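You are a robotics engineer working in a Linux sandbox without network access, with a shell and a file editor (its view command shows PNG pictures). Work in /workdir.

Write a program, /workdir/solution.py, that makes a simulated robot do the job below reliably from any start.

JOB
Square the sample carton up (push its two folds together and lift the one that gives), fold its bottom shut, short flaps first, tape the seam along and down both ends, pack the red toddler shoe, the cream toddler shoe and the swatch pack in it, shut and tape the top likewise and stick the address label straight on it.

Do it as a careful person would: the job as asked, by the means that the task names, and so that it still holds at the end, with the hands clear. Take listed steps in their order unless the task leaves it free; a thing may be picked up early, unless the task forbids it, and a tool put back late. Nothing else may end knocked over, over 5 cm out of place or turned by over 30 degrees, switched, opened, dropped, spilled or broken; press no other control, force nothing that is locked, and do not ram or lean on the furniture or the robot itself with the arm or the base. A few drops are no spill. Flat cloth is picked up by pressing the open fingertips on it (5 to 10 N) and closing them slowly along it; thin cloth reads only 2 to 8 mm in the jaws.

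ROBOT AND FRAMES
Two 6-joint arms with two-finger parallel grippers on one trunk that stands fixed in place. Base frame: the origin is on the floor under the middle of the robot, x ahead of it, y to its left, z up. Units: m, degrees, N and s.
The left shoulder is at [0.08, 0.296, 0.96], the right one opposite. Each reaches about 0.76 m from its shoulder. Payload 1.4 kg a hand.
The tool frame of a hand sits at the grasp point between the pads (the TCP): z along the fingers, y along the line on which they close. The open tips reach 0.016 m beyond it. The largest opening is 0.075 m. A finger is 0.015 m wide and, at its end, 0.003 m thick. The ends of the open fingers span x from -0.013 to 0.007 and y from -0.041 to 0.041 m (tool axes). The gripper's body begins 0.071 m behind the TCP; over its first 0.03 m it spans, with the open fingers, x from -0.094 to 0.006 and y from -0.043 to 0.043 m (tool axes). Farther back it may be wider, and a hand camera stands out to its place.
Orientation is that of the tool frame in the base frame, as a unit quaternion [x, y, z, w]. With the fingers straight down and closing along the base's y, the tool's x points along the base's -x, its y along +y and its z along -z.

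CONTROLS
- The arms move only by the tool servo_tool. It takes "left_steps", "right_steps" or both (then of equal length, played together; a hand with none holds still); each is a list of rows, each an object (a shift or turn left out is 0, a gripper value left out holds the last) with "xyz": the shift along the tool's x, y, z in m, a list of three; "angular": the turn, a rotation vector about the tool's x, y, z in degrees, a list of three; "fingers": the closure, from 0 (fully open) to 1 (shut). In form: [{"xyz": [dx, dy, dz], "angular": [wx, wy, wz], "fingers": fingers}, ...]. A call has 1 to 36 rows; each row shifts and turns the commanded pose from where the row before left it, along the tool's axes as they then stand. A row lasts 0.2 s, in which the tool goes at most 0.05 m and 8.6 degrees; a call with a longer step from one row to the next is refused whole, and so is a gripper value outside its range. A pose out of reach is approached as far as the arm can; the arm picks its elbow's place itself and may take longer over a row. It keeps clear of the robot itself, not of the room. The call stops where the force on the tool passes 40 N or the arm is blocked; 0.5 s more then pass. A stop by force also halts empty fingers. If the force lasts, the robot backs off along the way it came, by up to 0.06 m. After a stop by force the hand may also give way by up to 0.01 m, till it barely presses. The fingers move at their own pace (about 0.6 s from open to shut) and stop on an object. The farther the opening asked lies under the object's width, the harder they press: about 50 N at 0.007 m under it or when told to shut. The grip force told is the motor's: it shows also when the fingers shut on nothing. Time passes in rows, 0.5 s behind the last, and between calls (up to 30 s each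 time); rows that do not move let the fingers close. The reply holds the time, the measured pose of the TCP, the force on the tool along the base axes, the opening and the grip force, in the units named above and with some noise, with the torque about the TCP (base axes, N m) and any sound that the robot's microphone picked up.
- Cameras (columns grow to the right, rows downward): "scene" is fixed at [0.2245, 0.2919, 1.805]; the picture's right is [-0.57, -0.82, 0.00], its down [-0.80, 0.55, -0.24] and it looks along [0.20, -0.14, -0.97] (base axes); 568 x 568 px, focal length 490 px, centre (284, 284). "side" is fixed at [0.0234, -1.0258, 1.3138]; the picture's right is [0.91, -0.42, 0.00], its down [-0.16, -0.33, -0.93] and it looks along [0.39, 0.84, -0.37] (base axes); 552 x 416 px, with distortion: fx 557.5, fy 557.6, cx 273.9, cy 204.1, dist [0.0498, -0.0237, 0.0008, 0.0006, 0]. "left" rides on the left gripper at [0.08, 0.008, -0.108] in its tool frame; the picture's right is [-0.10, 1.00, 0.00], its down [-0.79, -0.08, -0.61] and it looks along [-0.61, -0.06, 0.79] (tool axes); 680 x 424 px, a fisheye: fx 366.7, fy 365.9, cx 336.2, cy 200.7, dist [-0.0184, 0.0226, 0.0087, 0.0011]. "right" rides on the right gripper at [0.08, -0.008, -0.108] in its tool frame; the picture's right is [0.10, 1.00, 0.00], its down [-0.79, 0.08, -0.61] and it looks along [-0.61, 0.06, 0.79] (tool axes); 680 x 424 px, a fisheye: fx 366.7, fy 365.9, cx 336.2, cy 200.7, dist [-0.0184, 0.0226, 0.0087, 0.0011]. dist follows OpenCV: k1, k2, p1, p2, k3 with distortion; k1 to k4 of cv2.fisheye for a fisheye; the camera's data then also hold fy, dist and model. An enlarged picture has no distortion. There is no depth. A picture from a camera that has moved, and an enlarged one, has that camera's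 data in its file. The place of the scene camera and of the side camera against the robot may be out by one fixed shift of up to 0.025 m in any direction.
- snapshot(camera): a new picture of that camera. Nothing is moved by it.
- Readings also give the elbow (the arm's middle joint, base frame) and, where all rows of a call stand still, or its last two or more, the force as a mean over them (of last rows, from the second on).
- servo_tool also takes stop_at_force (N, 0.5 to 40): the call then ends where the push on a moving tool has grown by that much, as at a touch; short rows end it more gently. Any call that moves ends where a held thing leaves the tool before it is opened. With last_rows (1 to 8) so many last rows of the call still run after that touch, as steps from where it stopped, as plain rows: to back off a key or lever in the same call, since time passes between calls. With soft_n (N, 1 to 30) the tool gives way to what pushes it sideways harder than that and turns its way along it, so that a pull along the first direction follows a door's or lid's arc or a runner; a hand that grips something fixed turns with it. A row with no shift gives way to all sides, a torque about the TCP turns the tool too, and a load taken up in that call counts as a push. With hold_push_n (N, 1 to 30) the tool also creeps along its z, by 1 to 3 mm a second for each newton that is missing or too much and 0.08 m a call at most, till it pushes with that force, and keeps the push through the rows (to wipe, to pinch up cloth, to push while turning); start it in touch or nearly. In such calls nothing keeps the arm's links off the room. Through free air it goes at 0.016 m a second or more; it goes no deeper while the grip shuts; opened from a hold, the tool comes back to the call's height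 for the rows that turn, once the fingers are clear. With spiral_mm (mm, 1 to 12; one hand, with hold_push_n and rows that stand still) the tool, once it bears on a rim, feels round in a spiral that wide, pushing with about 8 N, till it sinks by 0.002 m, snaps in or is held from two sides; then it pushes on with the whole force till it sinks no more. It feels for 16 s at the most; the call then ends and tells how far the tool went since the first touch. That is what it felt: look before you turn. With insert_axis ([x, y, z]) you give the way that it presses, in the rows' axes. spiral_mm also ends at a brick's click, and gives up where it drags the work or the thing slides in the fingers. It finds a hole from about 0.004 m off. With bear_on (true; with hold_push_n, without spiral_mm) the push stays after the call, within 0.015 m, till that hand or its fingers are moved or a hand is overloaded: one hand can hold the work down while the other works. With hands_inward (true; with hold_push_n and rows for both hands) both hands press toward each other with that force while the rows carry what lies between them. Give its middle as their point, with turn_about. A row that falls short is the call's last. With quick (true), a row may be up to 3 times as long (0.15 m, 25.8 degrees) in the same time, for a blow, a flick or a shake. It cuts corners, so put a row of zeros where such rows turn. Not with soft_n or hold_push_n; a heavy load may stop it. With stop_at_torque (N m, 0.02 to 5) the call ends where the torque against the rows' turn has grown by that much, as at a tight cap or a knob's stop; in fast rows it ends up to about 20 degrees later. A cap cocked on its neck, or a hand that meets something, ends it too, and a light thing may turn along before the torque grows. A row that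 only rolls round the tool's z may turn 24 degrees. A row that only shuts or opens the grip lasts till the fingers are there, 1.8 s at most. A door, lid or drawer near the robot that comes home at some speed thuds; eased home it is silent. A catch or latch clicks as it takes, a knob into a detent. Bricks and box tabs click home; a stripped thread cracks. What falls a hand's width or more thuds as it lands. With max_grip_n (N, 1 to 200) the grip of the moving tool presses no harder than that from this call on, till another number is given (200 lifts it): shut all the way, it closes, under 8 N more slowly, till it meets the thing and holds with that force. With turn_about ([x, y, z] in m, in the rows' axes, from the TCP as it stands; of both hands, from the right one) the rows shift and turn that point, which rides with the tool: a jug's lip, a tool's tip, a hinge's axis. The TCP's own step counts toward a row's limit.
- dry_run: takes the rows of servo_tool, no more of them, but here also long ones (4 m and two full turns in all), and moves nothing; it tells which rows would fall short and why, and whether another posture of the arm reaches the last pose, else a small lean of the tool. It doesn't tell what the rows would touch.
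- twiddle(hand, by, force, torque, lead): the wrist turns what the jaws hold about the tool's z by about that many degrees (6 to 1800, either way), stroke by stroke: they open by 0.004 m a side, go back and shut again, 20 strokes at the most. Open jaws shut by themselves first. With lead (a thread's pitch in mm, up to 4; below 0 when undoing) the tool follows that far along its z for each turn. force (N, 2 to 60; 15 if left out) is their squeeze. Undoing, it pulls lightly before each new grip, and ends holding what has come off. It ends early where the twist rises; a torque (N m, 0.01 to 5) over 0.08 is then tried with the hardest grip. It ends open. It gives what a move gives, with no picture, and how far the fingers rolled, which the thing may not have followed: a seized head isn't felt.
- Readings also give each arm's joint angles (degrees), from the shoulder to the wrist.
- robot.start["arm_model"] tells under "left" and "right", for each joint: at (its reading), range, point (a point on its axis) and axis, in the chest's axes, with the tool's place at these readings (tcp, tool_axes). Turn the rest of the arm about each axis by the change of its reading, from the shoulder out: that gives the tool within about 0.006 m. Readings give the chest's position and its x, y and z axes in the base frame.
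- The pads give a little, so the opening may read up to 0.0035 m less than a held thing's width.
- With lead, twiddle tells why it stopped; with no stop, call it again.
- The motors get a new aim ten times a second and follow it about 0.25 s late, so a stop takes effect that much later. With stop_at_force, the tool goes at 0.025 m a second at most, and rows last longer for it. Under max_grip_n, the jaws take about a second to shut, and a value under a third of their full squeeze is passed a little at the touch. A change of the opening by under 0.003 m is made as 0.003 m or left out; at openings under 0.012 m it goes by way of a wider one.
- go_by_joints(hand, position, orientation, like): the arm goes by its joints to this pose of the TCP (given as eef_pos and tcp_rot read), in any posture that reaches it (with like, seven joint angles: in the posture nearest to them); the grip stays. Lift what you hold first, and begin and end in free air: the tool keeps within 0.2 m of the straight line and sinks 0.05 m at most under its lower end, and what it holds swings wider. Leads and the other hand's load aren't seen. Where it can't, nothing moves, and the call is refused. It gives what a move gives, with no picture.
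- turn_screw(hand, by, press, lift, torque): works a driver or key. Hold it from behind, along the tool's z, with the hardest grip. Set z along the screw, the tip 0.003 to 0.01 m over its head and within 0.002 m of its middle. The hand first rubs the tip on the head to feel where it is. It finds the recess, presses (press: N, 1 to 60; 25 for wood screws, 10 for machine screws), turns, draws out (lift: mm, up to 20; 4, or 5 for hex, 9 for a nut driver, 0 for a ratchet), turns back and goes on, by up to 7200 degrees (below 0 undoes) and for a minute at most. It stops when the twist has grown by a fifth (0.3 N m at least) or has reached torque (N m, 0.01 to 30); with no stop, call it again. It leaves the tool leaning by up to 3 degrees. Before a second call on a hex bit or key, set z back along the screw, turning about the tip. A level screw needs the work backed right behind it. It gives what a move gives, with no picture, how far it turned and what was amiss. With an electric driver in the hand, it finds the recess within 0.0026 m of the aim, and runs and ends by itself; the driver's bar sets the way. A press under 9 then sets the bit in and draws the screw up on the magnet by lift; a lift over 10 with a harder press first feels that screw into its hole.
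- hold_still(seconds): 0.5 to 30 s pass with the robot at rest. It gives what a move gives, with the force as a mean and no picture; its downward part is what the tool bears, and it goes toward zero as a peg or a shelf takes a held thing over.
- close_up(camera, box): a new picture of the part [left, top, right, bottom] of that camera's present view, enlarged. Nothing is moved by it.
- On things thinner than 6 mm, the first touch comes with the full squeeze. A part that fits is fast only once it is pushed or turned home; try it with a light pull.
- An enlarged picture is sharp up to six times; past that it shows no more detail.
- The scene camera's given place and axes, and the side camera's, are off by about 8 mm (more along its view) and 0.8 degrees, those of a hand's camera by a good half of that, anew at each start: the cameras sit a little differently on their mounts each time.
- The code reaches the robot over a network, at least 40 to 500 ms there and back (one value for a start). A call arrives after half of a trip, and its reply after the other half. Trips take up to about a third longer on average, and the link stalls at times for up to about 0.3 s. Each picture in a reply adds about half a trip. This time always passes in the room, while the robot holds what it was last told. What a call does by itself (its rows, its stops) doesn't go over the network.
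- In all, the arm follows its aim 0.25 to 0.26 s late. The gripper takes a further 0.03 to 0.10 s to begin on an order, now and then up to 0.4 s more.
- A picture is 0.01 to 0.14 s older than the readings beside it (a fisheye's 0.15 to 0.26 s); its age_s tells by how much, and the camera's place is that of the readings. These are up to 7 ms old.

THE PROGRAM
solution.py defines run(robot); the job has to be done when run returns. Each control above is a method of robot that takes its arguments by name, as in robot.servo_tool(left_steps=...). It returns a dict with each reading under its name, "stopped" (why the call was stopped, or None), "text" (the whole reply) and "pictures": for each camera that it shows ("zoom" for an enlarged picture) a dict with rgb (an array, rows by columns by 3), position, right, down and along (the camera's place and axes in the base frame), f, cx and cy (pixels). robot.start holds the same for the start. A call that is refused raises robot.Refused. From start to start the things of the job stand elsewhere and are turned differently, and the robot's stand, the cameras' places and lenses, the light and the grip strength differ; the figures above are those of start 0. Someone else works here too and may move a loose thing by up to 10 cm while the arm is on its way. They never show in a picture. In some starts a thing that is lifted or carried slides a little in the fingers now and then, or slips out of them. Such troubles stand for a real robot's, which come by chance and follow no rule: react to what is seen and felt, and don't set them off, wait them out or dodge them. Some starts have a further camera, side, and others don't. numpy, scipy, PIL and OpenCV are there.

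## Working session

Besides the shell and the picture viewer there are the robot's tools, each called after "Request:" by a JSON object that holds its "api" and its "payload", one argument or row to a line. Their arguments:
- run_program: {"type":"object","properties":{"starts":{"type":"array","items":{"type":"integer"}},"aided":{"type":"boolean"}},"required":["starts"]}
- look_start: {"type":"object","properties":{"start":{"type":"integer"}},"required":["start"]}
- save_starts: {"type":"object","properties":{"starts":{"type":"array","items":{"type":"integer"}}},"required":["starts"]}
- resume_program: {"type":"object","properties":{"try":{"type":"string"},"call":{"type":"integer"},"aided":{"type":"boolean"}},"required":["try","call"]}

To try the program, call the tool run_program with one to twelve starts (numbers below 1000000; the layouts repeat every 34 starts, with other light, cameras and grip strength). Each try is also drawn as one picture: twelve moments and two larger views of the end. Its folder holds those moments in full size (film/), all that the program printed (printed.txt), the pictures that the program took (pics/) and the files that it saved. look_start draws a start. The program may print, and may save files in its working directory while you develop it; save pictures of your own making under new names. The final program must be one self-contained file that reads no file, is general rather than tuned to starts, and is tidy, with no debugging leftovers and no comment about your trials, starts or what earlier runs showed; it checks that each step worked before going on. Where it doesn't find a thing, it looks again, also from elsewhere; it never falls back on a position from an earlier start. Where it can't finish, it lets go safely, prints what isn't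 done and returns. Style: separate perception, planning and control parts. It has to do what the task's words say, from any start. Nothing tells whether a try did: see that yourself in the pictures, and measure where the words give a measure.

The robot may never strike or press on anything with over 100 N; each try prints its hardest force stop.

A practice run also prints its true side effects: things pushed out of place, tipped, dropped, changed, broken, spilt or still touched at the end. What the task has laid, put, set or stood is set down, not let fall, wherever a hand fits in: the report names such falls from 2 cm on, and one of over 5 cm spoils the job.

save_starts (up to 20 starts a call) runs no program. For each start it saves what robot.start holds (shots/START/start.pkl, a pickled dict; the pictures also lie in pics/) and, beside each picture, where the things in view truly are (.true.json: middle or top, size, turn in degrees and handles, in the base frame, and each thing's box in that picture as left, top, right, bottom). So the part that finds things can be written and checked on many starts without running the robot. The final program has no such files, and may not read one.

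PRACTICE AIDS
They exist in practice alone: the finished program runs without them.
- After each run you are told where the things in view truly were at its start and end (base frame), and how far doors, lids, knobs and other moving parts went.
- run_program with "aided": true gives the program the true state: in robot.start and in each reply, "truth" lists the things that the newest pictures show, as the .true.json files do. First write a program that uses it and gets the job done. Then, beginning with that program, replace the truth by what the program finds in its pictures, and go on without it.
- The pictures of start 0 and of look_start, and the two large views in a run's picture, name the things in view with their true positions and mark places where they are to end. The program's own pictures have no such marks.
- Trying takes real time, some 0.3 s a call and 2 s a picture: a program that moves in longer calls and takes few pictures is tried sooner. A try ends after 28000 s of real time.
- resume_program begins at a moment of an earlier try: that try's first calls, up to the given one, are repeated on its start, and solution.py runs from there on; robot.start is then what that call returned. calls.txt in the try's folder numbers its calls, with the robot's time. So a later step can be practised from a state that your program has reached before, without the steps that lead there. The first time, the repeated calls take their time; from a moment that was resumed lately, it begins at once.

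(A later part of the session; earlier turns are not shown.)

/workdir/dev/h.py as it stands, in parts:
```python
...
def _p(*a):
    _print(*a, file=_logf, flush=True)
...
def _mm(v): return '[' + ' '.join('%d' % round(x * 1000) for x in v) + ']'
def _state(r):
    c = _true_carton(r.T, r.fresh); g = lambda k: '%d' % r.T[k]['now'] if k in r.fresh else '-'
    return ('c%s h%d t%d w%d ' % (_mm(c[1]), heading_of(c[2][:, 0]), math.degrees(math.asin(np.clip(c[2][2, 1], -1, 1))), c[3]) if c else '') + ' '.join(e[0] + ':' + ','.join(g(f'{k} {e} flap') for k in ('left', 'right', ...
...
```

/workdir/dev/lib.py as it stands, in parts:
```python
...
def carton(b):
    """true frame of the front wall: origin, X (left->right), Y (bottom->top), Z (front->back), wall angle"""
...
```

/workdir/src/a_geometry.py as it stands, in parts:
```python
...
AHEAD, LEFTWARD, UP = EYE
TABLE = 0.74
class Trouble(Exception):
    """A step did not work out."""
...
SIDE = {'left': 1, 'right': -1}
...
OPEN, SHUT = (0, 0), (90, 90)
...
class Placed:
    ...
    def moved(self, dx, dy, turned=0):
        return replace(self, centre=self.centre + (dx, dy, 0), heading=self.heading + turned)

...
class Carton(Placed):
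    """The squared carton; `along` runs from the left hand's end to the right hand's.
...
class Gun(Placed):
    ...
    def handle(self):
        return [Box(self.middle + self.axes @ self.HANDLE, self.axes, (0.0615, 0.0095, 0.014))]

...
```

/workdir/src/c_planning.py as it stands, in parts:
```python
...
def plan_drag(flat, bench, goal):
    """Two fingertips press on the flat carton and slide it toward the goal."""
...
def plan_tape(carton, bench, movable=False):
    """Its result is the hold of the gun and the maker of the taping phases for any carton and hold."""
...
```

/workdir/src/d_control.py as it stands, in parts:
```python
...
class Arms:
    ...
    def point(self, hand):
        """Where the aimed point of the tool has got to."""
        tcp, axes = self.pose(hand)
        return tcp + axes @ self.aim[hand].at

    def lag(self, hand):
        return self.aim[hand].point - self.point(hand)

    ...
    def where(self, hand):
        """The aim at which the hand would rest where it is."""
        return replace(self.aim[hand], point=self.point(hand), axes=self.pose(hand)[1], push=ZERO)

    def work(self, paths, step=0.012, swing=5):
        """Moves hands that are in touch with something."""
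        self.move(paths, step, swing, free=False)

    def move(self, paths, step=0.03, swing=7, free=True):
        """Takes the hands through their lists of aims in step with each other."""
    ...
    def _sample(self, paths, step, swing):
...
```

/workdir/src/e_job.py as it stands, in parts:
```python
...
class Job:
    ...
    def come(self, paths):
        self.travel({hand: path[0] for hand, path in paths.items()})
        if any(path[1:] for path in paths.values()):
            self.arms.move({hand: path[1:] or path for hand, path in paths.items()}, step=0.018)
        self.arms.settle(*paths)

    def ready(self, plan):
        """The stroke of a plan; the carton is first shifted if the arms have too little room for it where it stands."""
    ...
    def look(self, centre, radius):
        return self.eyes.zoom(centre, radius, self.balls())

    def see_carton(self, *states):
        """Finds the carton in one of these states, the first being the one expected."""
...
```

```bash
cd /workdir && cat dev/h.py mk.sh t.sh dev/x1.py; cat an/ed.py; cat an/show.py; ls runs | tail -20
```

```text
# ---------------- dev harness ----------------
import sys as _sys, pickle as _pk, time as _time, traceback as _tb, os as _os
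np.set_printoptions(precision=3, suppress=True, linewidth=200)
_logf = None
_print = print
def _p(*a):
    _print(*a, file=_logf, flush=True)
def _print2(*a):
    _p('!!', *a); _print(*a)
class _Rec:
    def __init__(s, robot, calls):
        s._r = robot; s.Refused = robot.Refused; s._f = open('log.pkl', 'wb'); s.calls = calls; s.start = robot.start; s.T = {}; s.fresh = set(); s.npic = 0; s.time = 0
        s._note(robot.start); _pk.dump(('start', {'call': calls}, s._code(robot.start)), s._f)
    def _note(s, r):
        s.time = r.get('time', s.time); s.fresh = set()
        for t in r.get('truth') or []:
            n = t['name']
            if n == 'toddler shoe': n = 'red shoe' if t['size'][2] < 0.0445 else 'cream shoe'
            n = n.replace('sample carton ', ''); s.T[n] = t; s.fresh.add(n)
    @staticmethod
    def _code(r): return {**r, 'pictures': {k: {**p, 'rgb': cv2.imencode('.png', np.asarray(p['rgb'], np.uint8))[1]} for k, p in r.get('pictures', {}).items()}}
    def __getattr__(s, name):
        def call(**kw):
            r = getattr(s._r, name)(**kw); s.calls += 1; s._note(r); _pk.dump((name, kw, s._code(r)), s._f); s._f.flush()
            if r.get('pictures'): _p('   pic', s.calls, name, kw['camera'])
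            return r
        return call
def _true_carton(T, fresh):
    th = [abs(o - T[k]['now']) for k, o in (('right wall', 0), ('left wall', 0), ('back wall', 180)) if k in fresh]
    def fit(t):
        c, s = cos_sin(t); u = np.array([c, 0, s]); n = np.array([-s, 0, c]); A = []; B = []
        mid = {'front': np.zeros(3), 'left': np.array([-.12, 0, .0018]) + .085 * u + .0018 * n, 'right': np.array([.12, 0, .0018]) + .085 * u - .0018 * n, 'back': .17 * u + [0, 0, .0036]}
        for k, m in mid.items():
            if k + ' wall' in fresh: A.append(m); B.append(T[k + ' wall']['centre'])
            for e, sg in (('bottom', -1), ('top', 1)):
                if f'{k} {e} flap' in fresh: A.append(m + LEFTWARD * sg * (.0505 if k in ('front', 'back') else .0468)); B.append(T[f'{k} {e} flap']['pivot'])
        if len(A) < 3: return None
        A = np.array(A); B = np.array(B); R, e = Rotation.align_vectors(B - B.mean(0), A - A.mean(0)); R = R.as_matrix()
        return e, B.mean(0) + R @ (.085 * u + [0, 0, .0018] - A.mean(0)), R, t
    return fit(th[0] if th else 90)
def _mm(v): return '[' + ' '.join('%d' % round(x * 1000) for x in v) + ']'
def _state(r):
    c = _true_carton(r.T, r.fresh); g = lambda k: '%d' % r.T[k]['now'] if k in r.fresh else '-'
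    return ('c%s h%d t%d w%d ' % (_mm(c[1]), heading_of(c[2][:, 0]), math.degrees(math.asin(np.clip(c[2][2, 1], -1, 1))), c[3]) if c else '') + ' '.join(e[0] + ':' + ','.join(g(f'{k} {e} flap') for k in ('left', 'right', 'front', 'back')) for e in ('bottom', 'top'))
_TRUE = {'gun': ('red tape gun', Gun, 0, 360), 'label': ('address label', Label, -90, 360), 'red shoe': ('red shoe', Shoe, 0, 180), 'cream shoe': ('cream shoe', Shoe, 0, 180), 'swatch pack': ('swatch pack', Swatch, 0, 180)}
def _held(r, job):
    k = job.held and _TRUE[job.held.name][0]
    if k not in r.fresh: return ''
    tcp, R = job.arms.pose(job.held.hand); t = r.T[k]
    return 'H%s' % _mm((t['centre'] - tcp) @ R) + (' y%d t%d' % (t['yaw'], t['tilt']) if job.held.name != 'gun' else '')
def _hook(r, job):
    G = globals(); move = Arms.move
    def move2(self, paths, *a, **k):
        f = _sys._getframe(1); tag = []
        while f and len(tag) < 3:
            if isinstance(f.f_locals.get('self'), Job) or f.f_code.co_name == 'settle': tag.append(f.f_code.co_name)
            ph = f.f_locals.get('phases') or getattr(f.f_locals.get('stroke'), 'phases', None)
            if isinstance(ph, dict):
                tag += [n.upper() for n, p in ph.items() if p is paths or n == f.f_locals.get('name')]; break
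            f = f.f_back
        try: move(self, paths, *a, **k)
        finally:
            _p('%3d %4ds %-24s' % (r.calls, r.time, '.'.join(tag)), ' '.join('%s%s%s' % (h[0], _mm(self.lag(h)), 'f%d' % np.linalg.norm(self.aim[h].push) if self.aim[h].push.any() else '') for h in paths), _state(r), _held(r, job), ' '.join(w for w in self.heard.replace(',', ' ').split() if w.isalpha()))
    Arms.move = move2
    grip = Arms.grip
    def grip2(self, hand, opening, *a):
        if SHOTS and not opening: r.snapshot(camera=hand)
        if SHOTS and opening and job.held: r.snapshot(camera=hand)
        grip(self, hand, opening, *a); tcp, R = self.pose(hand)
        n = min((n for n in r.T if n in [v[0] for v in _TRUE.values()]), key=lambda n: np.linalg.norm(tcp - r.T[n]['centre']), default=None)
        _p('%3d grip %s %.3f -> %.4f' % (r.calls, hand, opening, self.opening(hand)), n and (n, n in r.fresh, 'in tool', _mm((r.T[n]['centre'] - tcp) @ R), 'at', _mm(r.T[n]['centre']), r.T[n]['yaw'], r.T[n]['tilt']))
    Arms.grip = grip2
    def diff(tag, f, t, per):
        bad = f is None or t is not None and (np.linalg.norm((f.centre - t.centre)[:2]) > .014 or abs(wrap(f.heading - t.heading, per)) > 8)
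        _p('   SEE', tag, 'NONE' if f is None else '%s %.1f' % (_mm(f.centre[:2]), f.heading), 'err %s %.1f' % (_mm((f.centre - t.centre)[:2]), wrap(f.heading - t.heading, per)) if f and t else '', 'shear %.0f' % f.shear if getattr(f, 'shear', 0) else '', 'BAD' * bool(bad and f))
        return bad
    def finder(name, fn):
        def find(look):
            f = fn(look); k, C, o, per = _TRUE[name]; t = C(np.array(r.T[k]['centre']), r.T[k]['yaw'] + o) if k in r.T else None
            if t and not f and not (look.view.shows(look.view.project(t.centre)) and look.at(look.hidden, [t.centre])[0] < .5): return f
            return t if diff(name, f, t, per) and HELP and t else f
        return find
    for n in FINDERS: FINDERS[n] = finder(n, FINDERS[n])
    fc = G['find_carton']
    def fc2(look, e, *a):
        t0 = _time.process_time(); f = fc(look, e, *a); c = _true_carton(r.T, r.fresh)
        e = f or e; t = c and replace(e, centre=c[1], heading=e.heading + wrap(heading_of(c[2][:, 0]) - e.heading, 180))
        free = look.hidden[look.view.silhouette(e.boxes())].mean() < .05
        return t if diff('carton %.1fs' % (_time.process_time() - t0), f, t, 180) and HELP and t and (f or free) else f
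    G['find_carton'] = fc2
    take = Job.take
    def take2(self, name, phases, balls):
        take(self, name, phases, balls)
        if SHOTS: r.snapshot(camera=self.held.hand)
    Job.take = take2
    ready = Job.ready
    def ready2(self, plan):
        s = ready(self, plan); _p('   PLAN strain %.2f' % s.strain); return s
    Job.ready = ready2
    fr = G['find_route']
    def fr2(*a):
        t0 = _time.process_time(); w = fr(*a)
        if w[1] > .002: _p('   ROUTE', a[0], 'fails by %.3f %.1fs' % (w[1], _time.process_time() - t0))
        return w
    G['find_route'] = fr2
    solve = Calibration.solve
    def solve2(self):
        a = solve(self); c = _true_carton(r.T, r.fresh); _p('   CAL %.2f' % a, _mm(self.scene_error[0]), {h: (o.round(1), _mm(s)) for h, (o, s) in self.arm_error.items()}, c and _mm((self.flat.centre - c[1])[:2])); return a
    Calibration.solve = solve2
_CLASSES = {c.__name__: c for c in (Arms, Eyes, Bench, Aim, View, Carton, FlatCarton, Gun, Shoe, Swatch, Label, Hold, Placed, Box, Job, Look, Held)}
def run(robot):
    global _logf
    _logf = open('trace.txt', 'w'); r = _Rec(robot, int(RES[1]) if RES else 0); first = 0
    class P(_pk.Pickler):
        def persistent_id(s, o): return 'robot' if o is r else o.__name__ if isinstance(o, type) and _CLASSES.get(o.__name__) is o else None
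    class U(_pk.Unpickler):
        def persistent_load(s, i): return r if i == 'robot' else _CLASSES[i]
    if RES: first, job, r.T = U(open(f'/workdir/runs/{RES[0]}/ck{RES[1]}.pkl', 'rb')).load()
    else: job = Job(r)
    globals()['TRIES'] = TRIES if RETRY else 1; globals()['print'] = _print2; _hook(r, job); t0 = _time.time()
    for i, (name, step) in list(enumerate(job.steps()))[first:STOP]:
        job.arms.reading = {k: v for k, v in job.arms.reading.items() if k != 'pictures'}; job.eyes.scene.rgb = job.eyes.scene.rgb[..., :0]
        P(open(f'ck{r.calls}.pkl', 'wb')).dump((i, job, r.T)); _p(f'=== {i} {name} (call {r.calls}, real {_time.time() - t0:.0f}s)')
        try: step()
        except Exception as e:
            _p(_tb.format_exc()[-900:] if not isinstance(e, Trouble) else 'TROUBLE %s' % e); print('FAILED', i, name, repr(e)[:200]); r.snapshot(camera='scene'); return
    print('done', r.time)
#!/bin/bash
cd /workdir; (cat src/[a-e]_*.py; echo "RES='$RES'.split(); STOP=${STOP:-99}; HELP=${HELP:-1}; SHOTS=${SHOTS:-1}; RETRY=${RETRY:-0}"; cat dev/h.py $EXTRA) > solution.py && python3 -m py_compile solution.py
#!/bin/bash
# t.sh NNN S from to [regex]: compact trace between two calls
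awk -v a=$3 -v b=$4 '{if($1+0>0)c=$1+0; if($1=="pic")c=$2+0} c>=a&&c<=b' /workdir/runs/$1_start$2/trace.txt | grep -v '^ *[0-9]* *[0-9]*s settle' | grep -E "${5:-.}" | sed -E 's/follow.travel/f/; s/tape_left_half/T/; s/stand_aside/aside/; s/\.tries//; s/ +/ /g; s/^ ?([0-9]+) [0-9]+s/\1/; s/ [bt]:[-01,]*( |$)/ /g; s/ [bt]:[-01,]*( |$)/ /g; s/close_up scene|snapshot//' | cut -c1-170
def _fine(job):
    arms = job.arms; r = arms.robot
    st = job.ready(partial(plan_short_flaps, bend=152)); job.come(st.phases['come'])
    fine = arms._sample({h: p[:3] for h, p in st.phases['work'].items()}, 0.006, 5)
    for i in range(1, len(fine['left'])):
        arms.work({h: [p[i]] for h, p in fine.items()})
        _p('     tips', [_mm(arms.point(h)) for h in SIDE], [_mm(r.T[k + ' bottom flap']['centre']) for k in SIDE])
        if i % 2: job.look(job.carton.middle, .25)
    raise Trouble('end')
Job.fold_short_flaps = lambda job, b: _fine(job)
import glob
def ed(part,*pairs):
    f=glob.glob(f'/workdir/src/{part}_*.py')[0] if len(part)==1 else '/workdir/'+part; s=open(f).read()
    for a,b in zip(pairs[::2],pairs[1::2]):
        if isinstance(a,tuple):
            assert s.count(a[0])==1,(s.count(a[0]),a[0]); i=s.index(a[0]); j=s.index(a[1],i+1) if a[1] else len(s); s=s[:i]+b+s[j:]
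        else:
            assert s.count(a)==1,(s.count(a),a); s=s.replace(a,b)
    open(f,'w').write(s)
# show.py cols size RUN:call,call ... -> pics/a.png
from log import *
cols,size=int(sys.argv[1]),int(sys.argv[2]); ims=[]
for a in sys.argv[3:]:
    run,calls=a.split(':'); L=load(run); c0=L[0][1].get('call',0)
    for c in calls.split(','):
        im=pic(L[int(c)-c0])['rgb'].copy(); cv2.putText(im,f'{run[-3:]}:{c}',(5,25),0,.8,(255,255,0),2); ims.append(im)
h=max(i.shape[0]/i.shape[1] for i in ims)
ims=[np.pad(i,((0,int(i.shape[1]*h)-i.shape[0]+1),(0,0),(0,0))) for i in ims]
sheet(ims,cols,(size,int(size*h)))
034_start5
035_start5
036_start12
036_start27
036_start33
036_start5
037_start16
037_start27
037_start33
038_start34
038_start37
038_start39
038_start46
039_start34
039_start37
039_start39
039_start41
039_start46
039_start48
040_start34
```

```bash
cd /workdir && cat runs/040_start34/trace.txt | grep -v pic | cut -c1-150 | head -50; grep -l 'handle.shift' runs/039*/trace.txt; for s in 34 37 39 41 46 48; do echo $s; awk '/=== 1 /,/=== 2 /' runs/039_start$s/trace.txt | grep -E 'shift' | cut -c1-140 | head -6; done
```

```text
=== 3 fold the short bottom flaps (call 59, real 0s)
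   PLAN strain 0.04
 60  146s follow.travel.come       l[-1 0 -1] r[-2 0 -3] c[416 -36 876] h-82 t-89 w82 b:0,0,0,0 t:0,0,-,-  
 61  147s come                     l[2 0 -2] r[1 -1 2] c[416 -36 876] h-82 t-89 w82 b:0,0,0,0 t:0,0,-,0  
 62  148s settle.come              l[-1 0 -1] r[2 2 1] c[416 -36 876] h-82 t-89 w82 b:0,0,0,0 t:0,0,-,0  
 63  149s                          l[0 1 0] r[1 -1 1] c[416 -36 876] h-82 t-89 w82 b:0,0,0,0 t:0,0,-,0  
     tips ['[398 95 976]', '[429 -181 976]'] ['[401 85 966]', '[431 -156 966]']
 65  151s                          l[0 -2 0] r[-2 1 1] c[416 -36 876] h-82 t-89 w82 b:0,0,0,0 t:0,0,-,0  
     tips ['[399 93 976]', '[431 -178 975]'] ['[401 85 966]', '[431 -156 966]']
 66  152s                          l[0 -3 1] r[-1 1 2] c[416 -35 876] h-76 t-89 w82 b:1,0,0,0 t:0,0,-,0  
     tips ['[399 88 975]', '[430 -173 974]'] ['[389 82 966]', '[444 -154 966]']
 68  153s                          l[1 -5 2] r[-3 4 2] c[416 -36 876] h-75 t-89 w81 b:2,2,0,0 t:0,0,-,0  
     tips ['[398 85 974]', '[431 -170 974]'] ['[386 80 966]', '[447 -152 966]']
 69  154s                          l[1 -7 3]f0 r[-3 5 2]f0 c[416 -36 876] h-75 t-89 w81 b:5,5,0,0 t:0,0,1,-  
     tips ['[399 83 973]', '[431 -167 974]'] ['[386 78 966]', '[446 -150 966]']
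 71  156s                          l[2 -5 2]f0 r[-2 4 3]f0 c[421 -36 876] h-61 t-89 w68 b:4,4,0,0 t:0,0,1,-  
     tips ['[399 76 973]', '[429 -162 973]'] ['[364 68 966]', '[477 -140 966]']
 72  157s                          l[4 -2 3]f0 r[-2 1 2]f0 c[417 -35 876] h-52 t-89 w60 b:4,3,0,0 t:0,0,0,-  
     tips ['[397 69 972]', '[429 -154 973]'] ['[345 59 966]', '[490 -130 966]']
 74  158s                          l[4 0 1]f1 r[-1 -3 0]f1 c[426 -33 876] h-44 t-89 w53 b:2,3,0,0 t:0,0,0,-  
     tips ['[398 63 973]', '[427 -145 974]'] ['[340 51 966]', '[511 -117 966]']
 75  159s                          l[3 2 2]f1 r[0 -3 0]f1 c[427 -33 876] h-37 t-89 w51 b:2,3,0,0 t:0,0,0,-  
     tips ['[399 57 970]', '[426 -142 973]'] ['[331 39 966]', '[522 -105 966]']
 77  161s                          l[2 2 2]f1 r[1 -4 0]f1 c[428 -33 876] h-33 t-89 w47 b:2,3,0,0 t:0,0,0,-  
     tips ['[401 52 969]', '[424 -137 971]'] ['[328 33 966]', '[529 -98 966]']
 78  162s                          l[4 3 1]f2 r[1 -4 1]f2 c[431 -32 876] h-29 t-89 w44 b:2,3,0,0 t:0,0,0,-  
     tips ['[399 48 968]', '[423 -133 968]'] ['[326 27 966]', '[535 -89 966]']
 80  163s                          l[4 4 1]f2 r[-1 -5 1]f2 c[432 -33 876] h-27 t-89 w41 b:3,3,0,0 t:0,0,0,-  
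     tips ['[400 43 966]', '[425 -128 966]'] ['[325 23 966]', '[538 -87 966]']
TROUBLE end
!! FAILED 3 fold the short bottom flaps Trouble('end')
34
37
39
41
46
48
```

```bash
cd /workdir && for s in 34 37 39 41 46 48; do echo $s; awk '/=== 2 /,/=== 3 /' runs/039_start$s/trace.txt | grep -vE 'pic|settle|PLAN|follow' | head -8 | sed -E 's/ +/ /g' | cut -c1-110; done; grep -h '=== 1 ' runs/039_start*/trace.txt
```

```text
34
=== 2 stand it bottom up (call 51, real 141s)
 53 125s come.handle l[1 0 3] r[2 0 -1] c[511 16 828] h-84 t0 w93 b:0,0,-,0 t:0,0,-,- 
 55 128s handle.SQUEEZE l[-3 6 -10]f11 r[1 -4 -5]f11 c[512 15 829] h-84 t0 w89 b:0,0,-,0 t:0,0,-,0 
 56 135s handle.WORK l[5 5 -9]f11 r[-7 -3 -4]f11 c[413 -36 877] h-83 t-89 w81 b:0,0,0,0 t:0,0,-,0 
 57 137s handle.EASE l[1 0 0] r[-3 -1 -5] c[416 -36 876] h-82 t-89 w82 b:0,0,0,0 t:0,0,-,- 
 58 138s handle.GO l[0 0 -1] r[-2 0 1] c[416 -36 876] h-82 t-89 w82 b:0,0,0,0 t:0,0,-,- 
 SEE carton 0.5s [414 -43] -83.5 err [-2 -7] -0.7 shear -9 
=== 3 fold the short bottom flaps (call 59, real 167s)
37
=== 2 stand it bottom up (call 53, real 167s)
 55 150s come.handle l[1 -2 -4] r[6 -3 7] c[424 -145 828] h-115 t0 w93 b:0,0,0,0 t:0,0,-,- 
 58 156s handle.SQUEEZE l[1 -1 1]f11 r[1 0 3]f11 c[428 -141 829] h-116 t0 w90 b:0,0,0,0 t:0,0,-,0 
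 59 163s handle.WORK l[11 41 -39]f10 r[2 -29 -45]f10 c[422 -104 824] h-111 t0 w71 b:0,0,0,2 t:0,0,0,0 
 60 165s handle.EASE l[3 -1 -2] r[3 -1 -6] c[421 -118 807] h-109 t0 w48 b:0,0,0,1 t:-,0,-,0 
 61 167s handle.GO l[3 -1 5] r[1 2 3] c[421 -116 809] h-109 t0 w50 b:0,0,0,1 t:-,0,-,0 
 SEE carton 0.6s [425 -113] -109.8 err [3 3] -0.2 shear -39 
!! Trying again: the carton did not turn over.
39
=== 2 stand it bottom up (call 49, real 147s)
 51 128s come.handle l[1 -2 0] r[3 -1 1] c[482 -92 828] h-89 t0 w93 b:0,0,0,- t:0,0,-,- 
 54 132s handle.SQUEEZE l[3 5 -4]f11 r[3 -3 -1]f11 c[483 -90 829] h-90 t0 w89 b:0,0,0,0 t:0,0,-,- 
 55 139s handle.WORK l[11 31 -26]f11 r[-9 -30 -24]f11 c[456 -67 815] h-92 t0 w56 b:0,0,0,1 t:0,0,-,0 
 56 142s handle.EASE l[0 -1 -2] r[-4 1 -4] c[456 -73 810] h-92 t0 w50 b:0,0,0,1 t:0,0,-,- 
 57 143s handle.GO l[0 0 4] r[-4 3 0] c[456 -73 810] h-92 t0 w51 b:0,0,0,1 t:0,0,-,- 
 SEE carton 0.4s [461 -70] -92.8 err [5 3] -0.2 shear -37 
!! Trying again: the carton did not turn over.
41
=== 2 stand it bottom up (call 160, real 344s)
162 383s come.handle l[3 -1 3] r[4 -1 4] c[448 -23 828] h-97 t0 w93 b:0,0,0,0 t:0,0,-,- 
165 388s handle.SQUEEZE l[3 2 0]f11 r[-3 -3 -3]f11 c[450 -21 829] h-97 t0 w91 b:0,0,0,0 t:0,0,-,- 
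166 394s handle.WORK l[-1 2 -6]f11 r[1 -2 -1]f11 c[432 -72 879] h-94 t-88 w90 b:0,0,0,0 t:0,0,-,0 
167 397s handle.EASE l[0 0 -7] r[-1 0 -2] c[434 -73 876] h-94 t-89 w90 b:0,0,0,0 t:0,0,-,0 
168 399s handle.GO l[0 -1 -2] r[-1 2 4] c[434 -73 876] h-94 t-89 w90 b:0,0,0,0 t:0,0,-,- 
 SEE carton 0.3s [433 -70] -94.5 err [-1 3] 0.0 shear -0 
=== 3 fold the short bottom flaps (call 169, real 368s)
46
=== 2 stand it bottom up (call 50, real 140s)
 52 126s come.handle l[-1 1 3] r[2 -1 3] c[415 -93 828] h-76 t0 w93 b:0,0,0,0 t:0,0,-,- 
 55 131s handle.SQUEEZE l[0 2 -3]f11 r[7 -3 2]f11 c[418 -94 830] h-77 t0 w88 b:0,0,0,0 t:0,0,-,- 
 56 137s handle.WORK l[7 -2 -11]f10 r[3 -5 -16]f10 c[402 -102 876] h-91 t-89 w86 b:0,0,0,0 t:0,0,0,- 
 57 139s handle.EASE l[7 -3 3] r[-2 -1 -3] c[404 -103 876] h-91 t-89 w85 b:0,0,0,0 t:0,0,-,- 
 58 141s handle.GO l[-1 0 1] r[0 1 1] c[404 -103 876] h-91 t-89 w85 b:0,0,0,0 t:0,0,-,- 
 SEE carton 0.3s [406 -107] -92.5 err [3 -3] -0.9 shear -4 
=== 3 fold the short bottom flaps (call 59, real 169s)
48
=== 2 stand it bottom up (call 51, real 156s)
 53 136s come.handle l[2 -4 4] r[4 -1 2] c[462 -99 828] h-98 t0 w93 b:0,0,0,- t:0,0,-,- 
 56 141s handle.SQUEEZE l[3 6 -5]f11 r[5 -5 0]f11 c[463 -99 829] h-97 t0 w90 b:0,0,0,0 t:0,0,-,- 
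 57 148s handle.WORK l[1 2 -11]f11 r[4 -5 -20]f11 c[371 -98 876] h-96 t-89 w91 b:0,0,0,0 t:0,0,-,4 
 58 150s handle.EASE l[3 -2 5] r[-4 1 -5] c[373 -98 876] h-95 t-90 w91 b:0,0,-,0 t:0,0,-,1 
 59 152s handle.GO l[-2 0 1] r[0 1 -1] c[373 -98 876] h-95 t-89 w91 b:0,0,0,0 t:0,0,-,- 
 SEE carton 0.3s [377 -99] -95.9 err [4 0] -0.2 shear 1 
=== 3 fold the short bottom flaps (call 60, real 185s)
=== 1 square the carton up (call 32, real 58s)
=== 1 square the carton up (call 30, real 60s)
=== 1 square the carton up (call 31, real 63s)
=== 1 square the carton up (call 33, real 63s)
=== 1 square the carton up (call 31, real 57s)
=== 1 square the carton up (call 32, real 65s)
```

```bash
cd /workdir && cat an/q2.py; cat an/log.py; ls an
```

```text
from pl import *
def one(n):
    flat,bench=layout(n); out=[]; t0=time.time()
    def move(c,g,f):
        for i in range(5):
            if abs(g.heading-c.heading)<4 and np.linalg.norm((g.centre-c.centre)[:2])<.008: break
            s=f(c,bench,g); c=s.result
            if not s.sound: out.append('  [mv %s]'%show(s))
        if i>1 and i!=3: out.append('x%d'%i)
        return replace(c,heading=wrap(c.heading+80,180)-80) if f is plan_shift else c
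    def prep(tag,f,c,*a):
        s=f(c,bench,*a)
        if not s.sound:
            m=best_place(lambda c,b,movable:f(c,b,*a,movable=movable),c,bench)
            if m.strain<s.strain-.15:
                out.append('%s %.1f>%s'%(tag,s.strain,pl(m.place))); s=f(move(c,m.place,plan_drag if tag=='sq' else plan_shift),bench,*a)
        if not s.sound: out.append('!%s %s'%(tag,show(s)))
        if tag=='lab': out.append('sk %d %d'%(s.values['flip'],s.values['skew']))
        return s
    c=prep('sq',plan_square,flat).result
    st=plan_tape(Carton(np.array([.40,bench.things['gun'].centre[1]-.25,0]),-85,SHUT),bench,True).place
    c=prep('tip0',plan_tip,c,st).result
    c=prep('sh',plan_short_flaps,c,150).result; c=prep('lo',plan_long_flaps,c).result; c=replace(prep('tape0',plan_tape,c).place,upper=SHUT)
    c=move(c,c.moved(0,0,180),plan_shift)
    c=prep('tip1',plan_tip,c,st).result;c=prep('tip2',plan_tip,c,st).result
    for k,sp in (('swatch pack',(.081,0)),('red shoe',(.041,.034)),('cream shoe',(.041,-.031))):
        c=prep(k[:3],plan_pack,c,k,sp).place; del bench.things[k]
        if k[0]=='s': c=move(c,c.moved(0,0,180),plan_shift)
    c=prep('sh',plan_short_flaps,c,108).result; c=prep('str',plan_straddle,c).result; c=replace(prep('tape1',plan_tape,c).place,upper=SHUT)
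    c=move(c,c.moved(0,0,180),plan_shift); prep('lab',plan_label,c)
    return '%2d %2ds '%(n,time.time()-t0)+' | '.join(out)
pmap(one,[int(a) for a in sys.argv[1:]] or range(34))
import pickle,cv2,numpy as np,sys
np.set_printoptions(precision=4,suppress=True,linewidth=170)
def load(run):
    L=[]
    with open(f'/workdir/runs/{run}/log.pkl','rb') as f:
        while True:
            try: L.append(pickle.load(f))
            except Exception: break
    return L
def pic(e):
    p=dict(list(e[2]['pictures'].values())[0]); p['rgb']=cv2.imdecode(p['rgb'],1); return p
def names(tr):
    T={}
    for t in tr or []:
        n=t['name']
        if n=='toddler shoe': n='red shoe' if t['size'][2]<0.0445 else 'cream shoe'
        T[n.replace('sample carton ','')]=t
    return T
def sheet(ims,cols,size,out='/workdir/pics/a.png'):
    ims=[cv2.resize(np.ascontiguousarray(i),size,interpolation=cv2.INTER_AREA) for i in ims]; ims+=[ims[0]*0]*(-len(ims)%cols)
    cv2.imwrite(out,np.vstack([np.hstack(ims[i:i+cols]) for i in range(0,len(ims),cols)])[...,::-1])
def src(*parts):
    import glob,types
    m=types.ModuleType('sol'); sys.modules['sol']=m
    for p in parts:
        f=glob.glob(f'/workdir/src/{p}_*.py')[0]; exec(compile(open(f).read(),f,'exec'),m.__dict__)
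    return m
c1.py
c2.py
c3.py
c4.py
c5.py
c6.py
c7.py
ed.py
fake.py
l2.py
lay.py
layouts.json
log.py
mklay.py
p1.py
p2.py
p3.py
p4.py
p5.py
p6.py
pl.py
q1.py
q2.py
s1.py
s2.py
s3.py
s4.py
s5.py
s6.py
show.py
```

```bash
cd /workdir && cat > dev/x2.py <<'EOF'
def _x(job):
    arms = job.arms; r = arms.robot
    for d in ((-0.03, 0, 0), (0.0, -0.02, 8)):
        st = plan_drag(job.carton, job.bench, job.carton.moved(*d))
        job.handle(st)
    raise Trouble('end')
Job.square = lambda job: _x(job)
EOF
RES="039_start34 32" EXTRA=dev/x2.py ./mk.sh; cd an; (time python3 q2.py) 2>&1 | grep -o -E '^ ?[0-9]+ +[0-9]+s (sq [^|]*)?' | grep sq
```

```text
 2 21s sq 1.2>(0.47 -0.14 -82) 
 3 35s sq 25.2>(0.42 -0.15 -114) 
 4 22s sq 1.2>(0.47 -0.08 -97) 
 6 35s sq 1.1>(0.33 -0.13 -91) 
 7 35s sq 1.7>(0.46 -0.06 -85) 
10 40s sq 2.1>(0.36 -0.15 -66) 
11 19s sq 1.2>(0.45 -0.12 -60) 
13 21s sq 1.6>(0.36 -0.05 -91) 
15 38s sq 1.2>(0.37 -0.13 -117) 
16 38s sq 0.8>(0.42 -0.13 -110) 
17 37s sq 1.5>(0.42 -0.10 -65) 
19 31s sq 1.2>(0.42 -0.06 -97) 
25 37s sq 2.6>(0.44 -0.18 -60) 
27 21s sq 1.3>(0.43 -0.04 -58) 
29 22s sq 2.6>(0.42 -0.11 -55) 
```

Request:
{"api": "resume_program", "payload": {
  "try": "039_start34",
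  "call": 32,
  "aided": true
}}

```text
start 34: the program ran to its end; ended at 96 s after 18 calls; force stops 0; side effects: none; picture: runs/041_start34/film.png
truly, at the start (base frame, m): toddler shoe middle [0.398, 0.37, 0.762], turned 8.0 degrees; sample carton inside top [0.455, 0.069, 0.828], turned -84.0 degrees; toddler shoe middle [0.404, 0.509, 0.763], turned 98.0 degrees; swatch pack middle [0.49, 0.474, 0.752], turned -108.0 degrees; address label middle [0.504, -0.318, 0.815], turned -84.0 degrees; sample carton back bottom flap middle [0.423, -0.105, 0.752], turned to 0.0 degrees (shut 90.0, open 0.0); sample carton front bottom flap middle [0.406, 0.064, 0.742], turned to 0.0 degrees (shut 90.0, open 0.0); sample carton left bottom flap middle [0.406, 0.099, 0.749], turned to 0.0 degrees (shut 90.0, open 0.0); sample carton right bottom flap middle [0.431, -0.14, 0.745], turned to -0.0 degrees (shut 90.0, open 0.0); sample carton back wall middle [0.516, -0.096, 0.752], turned to 178.0 degrees (shut 90.0, open 0.0); sample carton left wall middle [0.495, 0.108, 0.749], turned to 2.0 degrees (shut 90.0, open 0.0); sample carton back top flap middle [0.61, -0.086, 0.752], turned to 0.0 degrees (shut 90.0, open 0.0); sample carton front top flap middle [0.592, 0.083, 0.742], turned to 0.0 degrees (shut 90.0, open 0.0); sample carton left top flap middle [0.585, 0.117, 0.749], turned to 0.0 degrees (shut 90.0, open 0.0); sample carton right top flap middle [0.609, -0.121, 0.745], turned to -0.0 degrees (shut 90.0, open 0.0); label feeder middle [0.53, -0.316, 0.777], turned -84.0 degrees
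truly, at the end (base frame, m): sample carton middle [0.494, 0.065, 0.742], turned -83.0 degrees; toddler shoe middle [0.398, 0.37, 0.762], turned 8.0 degrees; sample carton inside top [0.45, 0.059, 0.828], turned -83.0 degrees; toddler shoe middle [0.404, 0.509, 0.763], turned 98.0 degrees; swatch pack middle [0.49, 0.474, 0.752], turned -108.0 degrees; address label middle [0.504, -0.318, 0.815], turned -84.0 degrees; cream jar middle [0.448, -0.721, 0.763], turned -84.0 degrees; label feeder middle [0.53, -0.316, 0.777], turned -84.0 degrees
truly, parts that move: sample carton back bottom flap turns from 90 (shut) to 0 (open) degrees: 0 at the start, 0 to 0 on the way, 0 at the end; sample carton front bottom flap turns from 90 (shut) to 0 (open) degrees: 0 at the start, 0 to 0 on the way, 0 at the end; sample carton left bottom flap turns from 90 (shut) to 0 (open) degrees: 0 at the start, 0 to 0 on the way, 0 at the end; sample carton right bottom flap turns from 90 (shut) to 0 (open) degrees: -0 at the start, -0 to -0 on the way, -0 at the end; sample carton back wall turns from 90 (shut) to 0 (open) degrees: 178 at the start, 178 to 178 on the way, 178 at the end; sample carton left wall turns from 90 (shut) to 0 (open) degrees: 2 at the start, 2 to 2 on the way, 2 at the end; sample carton back top flap turns from 90 (shut) to 0 (open) degrees: 0 at the start, 0 to 0 on the way, 0 at the end; sample carton front top flap turns from 90 (shut) to 0 (open) degrees: 0 at the start, 0 to 0 on the way, 0 at the end
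FAILED 1 square the carton up Trouble('end')
```

```bash
cd /workdir && ./t.sh 041 34 0 99 | grep -v pic
```

```text
=== 1 square the carton up (call 32, real 0s)
33 f.come l[4 7 -2] r[0 -4 -2] c[508 -11 747] h-84 t0 w2 
34 come.handle l[0 -4 0] r[2 2 1] c[508 -11 747] h-84 t0 w2 
37 handle.WORK l[-23 -1 -6] r[-24 -1 -9] c[506 -11 747] h-83 t0 w2 
38 handle.GO l[0 -1 5] r[4 2 9] c[504 -12 747] h-84 t0 w2 
 SEE carton 0.8s NONE 
40 f.aside l[4 3 -3] r[5 -2 -1] 
 SEE carton 0.2s [503 -19] -85.9 
42 f.come l[-1 4 -5] r[-1 -3 -3] c[504 -12 747] h-84 t0 w2 
43 come.handle l[0 -4 1] r[-1 1 0] c[504 -12 747] h-84 t0 w2 
45 handle.WORK l[-12 -10 -7] r[4 -6 -7] c[506 -19 747] h-82 t0 w2 
46 handle.GO l[1 0 6] r[0 3 6] c[505 -19 747] h-82 t0 w2 
 SEE carton 0.8s NONE 
48 f.aside l[-1 -2 -2] r[4 -3 0] 
 SEE carton 0.2s [504 -26] -83.8 
TROUBLE end
!! FAILED 1 square the carton up Trouble('end')
```

```bash
cd /workdir && cat > dev/x2.py <<'EOF'
def _x(job):
    arms = job.arms; r = arms.robot
    for press, d in ((3, -AHEAD), (1, -LEFTWARD), (7, -AHEAD)):
        st = plan_drag(job.carton, job.bench, job.carton.moved(*d[:2] * .01))
        job.come(st.phases['come'])
        base = {h: p[0] for h, p in st.phases['work'].items()}
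        arms.work({h: [a, replace(a, push=-UP * press)] for h, a in base.items()}, 0.005)
        p0 = {h: arms.point(h) for h in SIDE}
        for f in np.arange(1, 8) * (press + 2) / 4:
            arms.work({h: [replace(a, push=-UP * press + d * f)] for h, a in base.items()})
            _p('   >>', press, f, [_mm(arms.point(h) - p0[h]) for h in SIDE], [np.round(arms.reading[h + '_contact_force'], 0) for h in SIDE], _state(r)[:22])
        arms.work({h: [arms.where(h)] for h in SIDE}); arms.move(st.phases['go'])
        job.see_carton(job.carton)
    raise Trouble('end')
Job.square = lambda job: _x(job)
EOF
RES="039_start34 32" EXTRA=dev/x2.py ./mk.sh
```

```text
(no output)
```

Request:
{"api": "resume_program", "payload": {
  "try": "039_start34",
  "call": 32,
  "aided": true
}}

```text
start 34: the program ran to its end; ended at 143 s after 51 calls; force stops 0; side effects: none; picture: runs/042_start34/film.png
truly, at the start (base frame, m): toddler shoe middle [0.398, 0.37, 0.762], turned 8.0 degrees; sample carton inside top [0.455, 0.069, 0.828], turned -84.0 degrees; toddler shoe middle [0.404, 0.509, 0.763], turned 98.0 degrees; swatch pack middle [0.49, 0.474, 0.752], turned -108.0 degrees; address label middle [0.504, -0.318, 0.815], turned -84.0 degrees; sample carton back bottom flap middle [0.423, -0.105, 0.752], turned to 0.0 degrees (shut 90.0, open 0.0); sample carton front bottom flap middle [0.406, 0.064, 0.742], turned to 0.0 degrees (shut 90.0, open 0.0); sample carton left bottom flap middle [0.406, 0.099, 0.749], turned to 0.0 degrees (shut 90.0, open 0.0); sample carton right bottom flap middle [0.431, -0.14, 0.745], turned to -0.0 degrees (shut 90.0, open 0.0); sample carton back wall middle [0.516, -0.096, 0.752], turned to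 178.0 degrees (shut 90.0, open 0.0); sample carton left wall middle [0.495, 0.108, 0.749], turned to 2.0 degrees (shut 90.0, open 0.0); sample carton back top flap middle [0.61, -0.086, 0.752], turned to 0.0 degrees (shut 90.0, open 0.0); sample carton front top flap middle [0.592, 0.083, 0.742], turned to 0.0 degrees (shut 90.0, open 0.0); sample carton left top flap middle [0.585, 0.117, 0.749], turned to 0.0 degrees (shut 90.0, open 0.0); sample carton right top flap middle [0.609, -0.121, 0.745], turned to -0.0 degrees (shut 90.0, open 0.0); label feeder middle [0.53, -0.316, 0.777], turned -84.0 degrees
truly, at the end (base frame, m): sample carton middle [0.345, 0.06, 0.742], turned -85.0 degrees; toddler shoe middle [0.398, 0.37, 0.762], turned 8.0 degrees; sample carton inside top [0.3, 0.057, 0.828], turned -85.0 degrees; toddler shoe middle [0.404, 0.509, 0.763], turned 98.0 degrees; swatch pack middle [0.49, 0.474, 0.752], turned -108.0 degrees; address label middle [0.504, -0.318, 0.815], turned -84.0 degrees; cream jar middle [0.448, -0.721, 0.763], turned -84.0 degrees; label feeder middle [0.53, -0.316, 0.777], turned -84.0 degrees; sample carton right bottom flap middle [0.271, -0.151, 0.745], turned to -0.0 degrees (shut 90.0, open 0.0)
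truly, parts that move: sample carton back bottom flap turns from 90 (shut) to 0 (open) degrees: 0 at the start, 0 to 0 on the way, 0 at the end; sample carton front bottom flap turns from 90 (shut) to 0 (open) degrees: 0 at the start, 0 to 0 on the way, 0 at the end; sample carton left bottom flap turns from 90 (shut) to 0 (open) degrees: 0 at the start, 0 to 0 on the way, 0 at the end; sample carton right bottom flap turns from 90 (shut) to 0 (open) degrees: -0 at the start, -0 to -0 on the way, -0 at the end; sample carton back wall turns from 90 (shut) to 0 (open) degrees: 178 at the start, 178 to 178 on the way, 178 at the end; sample carton left wall turns from 90 (shut) to 0 (open) degrees: 2 at the start, 2 to 2 on the way, 2 at the end; sample carton back top flap turns from 90 (shut) to 0 (open) degrees: 0 at the start, 0 to 0 on the way, 0 at the end; sample carton front top flap turns from 90 (shut) to 0 (open) degrees: 0 at the start, 0 to 0.1 on the way, 0.1 at the end
FAILED 1 square the carton up Trouble('end')
```

```bash
cd /workdir && grep '>>' runs/042_start34/trace.txt | sed -E "s/array|[(),']//g; s/ +/ /g"
```

```text
 >> 3 1.25 [[0 -1 0] [0 0 0]] [[-2. 2. 8.] [ 0. -0. 9.]] c[508 -11 747] h-84 t0
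 >> 3 2.5 [[-1 -1 0] [-1 2 -1]] [[-1. 2. 9.] [ 0. -1. 9.]] c[508 -11 747] h-84 t0
 >> 3 3.75 [[-1 -1 0] [-3 2 -1]] [[2. 2. 9.] [ 1. -2. 10.]] c[508 -11 747] h-84 t0
 >> 3 5.0 [[-3 0 0] [-4 2 -1]] [[1. 2. 8.] [ 5. -0. 10.]] c[507 -11 747] h-84 t0
 >> 3 6.25 [[-5 0 -1] [-4 3 -1]] [[2. 2. 8.] [ 5. -1. 11.]] c[507 -11 747] h-84 t0
 >> 3 7.5 [[-15 0 0] [-16 2 -1]] [[ 3. 1. 10.] [ 4. -1. 12.]] c[497 -11 747] h-84 t0
 >> 3 8.75 [[-28 0 0] [-31 2 -1]] [[ 2. 2. 10.] [ 5. -1. 10.]] c[483 -11 747] h-84 t0
 >> 1 0.75 [[0 0 0] [1 -2 0]] [[-1. 2. 6.] [-1. -0. 8.]] c[473 -12 747] h-84 t0
 >> 1 1.5 [[-1 -1 0] [1 -2 0]] [[-2. 3. 6.] [ 1. -0. 8.]] c[473 -12 747] h-84 t0
 >> 1 2.25 [[-1 -1 0] [1 -2 0]] [[-2. 3. 6.] [-1. 0. 6.]] c[473 -12 747] h-84 t0
 >> 1 3.0 [[-1 -2 0] [1 -3 0]] [[-1. 4. 6.] [-0. 2. 7.]] c[473 -12 747] h-84 t0
 >> 1 3.75 [[1 -6 1] [1 -3 0]] [[-2. 3. 5.] [-1. 2. 8.]] c[473 -12 747] h-84 t0
 >> 1 4.5 [[3 -14 3] [2 -4 -1]] [[-2. 4. 4.] [1. 3. 6.]] c[473 -13 747] h-84 t0
 >> 1 5.25 [[4 -21 4] [2 -6 -1]] [[-0. 2. 4.] [-1. 0. 7.]] c[474 -14 747] h-84 t0
 >> 7 2.25 [[-1 0 0] [-1 0 0]] [[ 1. 2. 11.] [ 2. -0. 15.]] c[473 -23 747] h-82 t0
 >> 7 4.5 [[-3 0 0] [-4 1 0]] [[ 1. 2. 12.] [ 2. -2. 15.]] c[472 -23 747] h-82 t0
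 >> 7 6.75 [[-4 1 0] [-4 1 0]] [[ 4. 2. 12.] [ 4. -1. 14.]] c[472 -23 747] h-82 t0
 >> 7 9.0 [[-19 0 0] [-22 1 -1]] [[ 5. 3. 14.] [ 5. -1. 14.]] c[456 -24 747] h-83 t0
 >> 7 11.25 [[-41 1 0] [-48 -1 -2]] [[ 7. 2. 15.] [ 6. -1. 14.]] c[433 -25 747] h-84 t0
 >> 7 13.5 [[-78 2 1] [-88 -2 0]] [[ 4. 0. 14.] [ 5. -2. 14.]] c[394 -25 747] h-84 t0
 >> 7 15.75 [[-119 3 3] [-132 -5 2]] [[ 3. -0. 14.] [ 4. -0. 12.]] c[352 -24 747] h-85 t0
```

```bash
cd /workdir
cat > dev/x2.py <<'EOF'
def _x(job):
    arms = job.arms; r = arms.robot
    beside_gun = np.array([0.4, job.bench.things['gun'].centre[1] - 0.25, TABLE])
    job.station = plan_tape(Carton(beside_gun, -85, SHUT), job.bench, movable=True).place
    st = job.ready(partial(plan_tip, goal=job.station)); job.come(st.phases['come']); arms.work(st.phases['squeeze'])
    fine = arms._sample({h: p[:5] for h, p in st.phases['work'].items()}, 0.009, 5)
    for i in range(0, len(fine['left'])):
        arms.work({h: [p[i]] for h, p in fine.items()})
        if i % 3 == 0: job.look(job.carton.middle, .25)
        _p('   >>', [_mm(arms.point(h) - r.T[h + ' wall']['centre']) for h in SIDE], [_mm(arms.lag(h)) for h in SIDE], _state(r)[:30])
    raise Trouble('end')
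Job.tip = lambda job, l: _x(job)
EOF
RES="039_start39 49" EXTRA=dev/x2.py ./mk.sh
```

```text
(no output)
```

Request:
{"api": "resume_program", "payload": {
  "try": "039_start39",
  "call": 49,
  "aided": true
}}

```text
start 39: the program ran to its end; ended at 159 s after 32 calls; force stops 0; side effects: none; picture: runs/043_start39/film.png
truly, at the start (base frame, m): toddler shoe middle [0.395, 0.424, 0.762], turned 2.0 degrees; sample carton inside top [0.439, -0.04, 0.828], turned -91.0 degrees; toddler shoe middle [0.384, 0.321, 0.763], turned 11.0 degrees; swatch pack middle [0.578, 0.352, 0.752], turned 60.0 degrees; address label middle [0.439, -0.43, 0.815], turned -91.0 degrees; sample carton front bottom flap middle [0.389, -0.038, 0.742], turned to 0.0 degrees (shut 90.0, open 0.0); sample carton left bottom flap middle [0.394, -0.003, 0.749], turned to 0.0 degrees (shut 90.0, open 0.0); sample carton back bottom flap middle [0.385, -0.208, 0.752], turned to 0.0 degrees (shut 90.0, open 0.0); sample carton right bottom flap middle [0.388, -0.243, 0.745], turned to -0.0 degrees (shut 90.0, open 0.0); sample carton left wall middle [0.484, -0.006, 0.749], turned to 2.0 degrees (shut 90.0, open 0.0); sample carton back wall middle [0.479, -0.211, 0.752], turned to 178.0 degrees (shut 90.0, open 0.0); sample carton right wall middle [0.478, -0.246, 0.745], turned to 2.0 degrees (shut 90.0, open 0.0); sample carton front top flap middle [0.577, -0.043, 0.742], turned to 0.0 degrees (shut 90.0, open 0.0); sample carton left top flap middle [0.574, -0.008, 0.749], turned to 0.0 degrees (shut 90.0, open 0.0); sample carton back top flap middle [0.573, -0.213, 0.752], turned to 0.0 degrees (shut 90.0, open 0.0); red tape gun middle [0.502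, 0.148, 0.769], turned 9.0 degrees
truly, at the end (base frame, m): sample carton middle [0.436, -0.035, 0.742], turned -90.0 degrees; toddler shoe middle [0.395, 0.424, 0.762], turned 2.0 degrees; sample carton inside top [0.391, -0.035, 0.828], turned -90.0 degrees; toddler shoe middle [0.384, 0.321, 0.763], turned 11.0 degrees; swatch pack middle [0.578, 0.352, 0.752], turned 60.0 degrees; address label middle [0.439, -0.43, 0.815], turned -91.0 degrees; sample carton back wall middle [0.436, -0.069, 0.912], turned to 101.6 degrees (shut 90.0, open 0.0); sample carton back bottom flap middle [0.342, -0.07, 0.912], turned to 0.2 degrees (shut 90.0, open 0.0); sample carton left wall middle [0.436, 0.07, 0.827], turned to 78.4 degrees (shut 90.0, open 0.0); sample carton right bottom flap middle [0.346, -0.174, 0.826], turned to 0.0 degrees (shut 90.0, open 0.0); sample carton right wall middle [0.436, -0.174, 0.827], turned to 78.4 degrees (shut 90.0, open 0.0); sample carton left bottom flap middle [0.346, 0.069, 0.827], turned to -0.0 degrees (shut 90.0, open 0.0); sample carton back top flap middle [0.53, -0.069, 0.912], turned to 0.2 degrees (shut 90.0, open 0.0); sample carton left top flap middle [0.526, 0.07, 0.827], turned to -0.0 degrees (shut 90.0, open 0.0); sample carton right top flap middle [0.526, -0.174, 0.826], turned to 0.1 degrees (shut 90.0, open 0.0); sample carton front bottom flap middle [0.342, -0.036, 0.742], turned to 0.9 degrees (shut 90.0, open 0.0)
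truly, parts that move: sample carton front bottom flap turns from 90 (shut) to 0 (open) degrees: 0 at the start, 0 to 1 on the way, 0.9 at the end; sample carton left bottom flap turns from 90 (shut) to 0 (open) degrees: 0 at the start, 0 to 0 on the way, -0 at the end; sample carton back bottom flap turns from 90 (shut) to 0 (open) degrees: 0 at the start, 0 to 0.2 on the way, 0.2 at the end; sample carton right bottom flap turns from 90 (shut) to 0 (open) degrees: -0 at the start, -0 to -0 on the way, 0 at the end; sample carton left wall turns from 90 (shut) to 0 (open) degrees: 2 at the start, 2 to 135 on the way, 78.4 at the end; sample carton back wall turns from 90 (shut) to 0 (open) degrees: 178 at the start, 45 to 178 on the way, 101.6 at the end; sample carton right wall turns from 90 (shut) to 0 (open) degrees: 2 at the start, 2 to 135 on the way, 78.4 at the end; sample carton front top flap turns from 90 (shut) to 0 (open) degrees: 0 at the start, 0 to 1 on the way, 0.9 at the end
FAILED 2 stand it bottom up Trouble('end')
```

```bash
cd /workdir && grep '>>' runs/043_start39/trace.txt | sed -E "s/array|[(),']//g; s/ +/ /g"
```

```text
 >> [[1 -1 3] [3 1 2]] [[4 5 -3] [2 -4 -3]] c[482 -90 829] h-90 t0 w90 b:0
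 >> [[1 -2 4] [4 2 3]] [[5 4 4] [1 -5 0]] c[482 -89 831] h-89 t0 w88 b:0
 >> [[0 -1 3] [3 1 2]] [[7 4 7] [1 -5 -1]] c[481 -88 839] h-89 t0 w86 b:0
 >> [[2 0 5] [4 1 2]] [[8 3 9] [1 -6 -1]] c[480 -88 846] h-88 t0 w85 b:0
 >> [[1 -1 5] [4 1 3]] [[9 3 10] [1 -6 -5]] c[476 -88 853] h-88 t-1 w84 b:
 >> [[1 0 6] [4 1 2]] [[9 3 13] [0 -6 -6]] c[473 -88 858] h-88 t-3 w83 b:
 >> [[16 -6 32] [6 -7 2]] [[12 4 13] [-1 -7 -8]] c[460 -81 851] h-85 t0 w59 b:0
 >> [[17 -30 76] [0 -2 0]] [[8 23 -22] [7 -20 -6]] c[455 -76 852] h-86 t0 w51 b:0
 >> [[16 -32 76] [-4 -2 -1]] [[11 23 -15] [11 -24 -6]] c[451 -73 855] h-86 t0 w48 b:0
 >> [[16 -35 81] [-4 -3 -1]] [[12 25 -14] [10 -27 -7]] c[446 -70 859] h-86 t0 w45 b:0
 >> [[12 -44 90] [-5 -3 3]] [[13 29 -19] [15 -31 -10]] c[440 -66 861] h-88 t0 w46 b:0
 >> [[8 -53 97] [-7 -7 14]] [[14 31 -21] [15 -33 -10]] c[438 -60 860] h-89 t0 w53 b:0
 >> [[4 -60 101] [-8 -10 34]] [[14 31 -23] [13 -33 -15]] c[436 -55 856] h-89 t0 w61 b:0
 >> [[-3 -66 106] [-10 -10 102]] [[15 29 -23] [10 -32 -20]] c[436 -52 827] h-89 t0 w78 b:0
 >> [[-7 -66 111] [-19 -10 108]] [[14 29 -23] [11 -33 -20]] c[436 -52 827] h-89 t0 w78 b:0
 >> [[-14 -66 114] [-25 -9 115]] [[15 28 -21] [9 -34 -22]] c[436 -52 827] h-89 t0 w78 b:0
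 >> [[-19 -66 115] [-31 -9 119]] [[14 28 -20] [8 -35 -24]] c[436 -52 827] h-89 t0 w78 b:0
 >> [[-23 -67 119] [-37 -9 122]] [[13 28 -21] [6 -34 -24]] c[436 -52 827] h-89 t0 w78 b:0
 >> [[-27 -65 119] [-41 -11 125]] [[12 26 -19] [3 -33 -25]] c[436 -52 827] h-89 t0 w78 b:0
```

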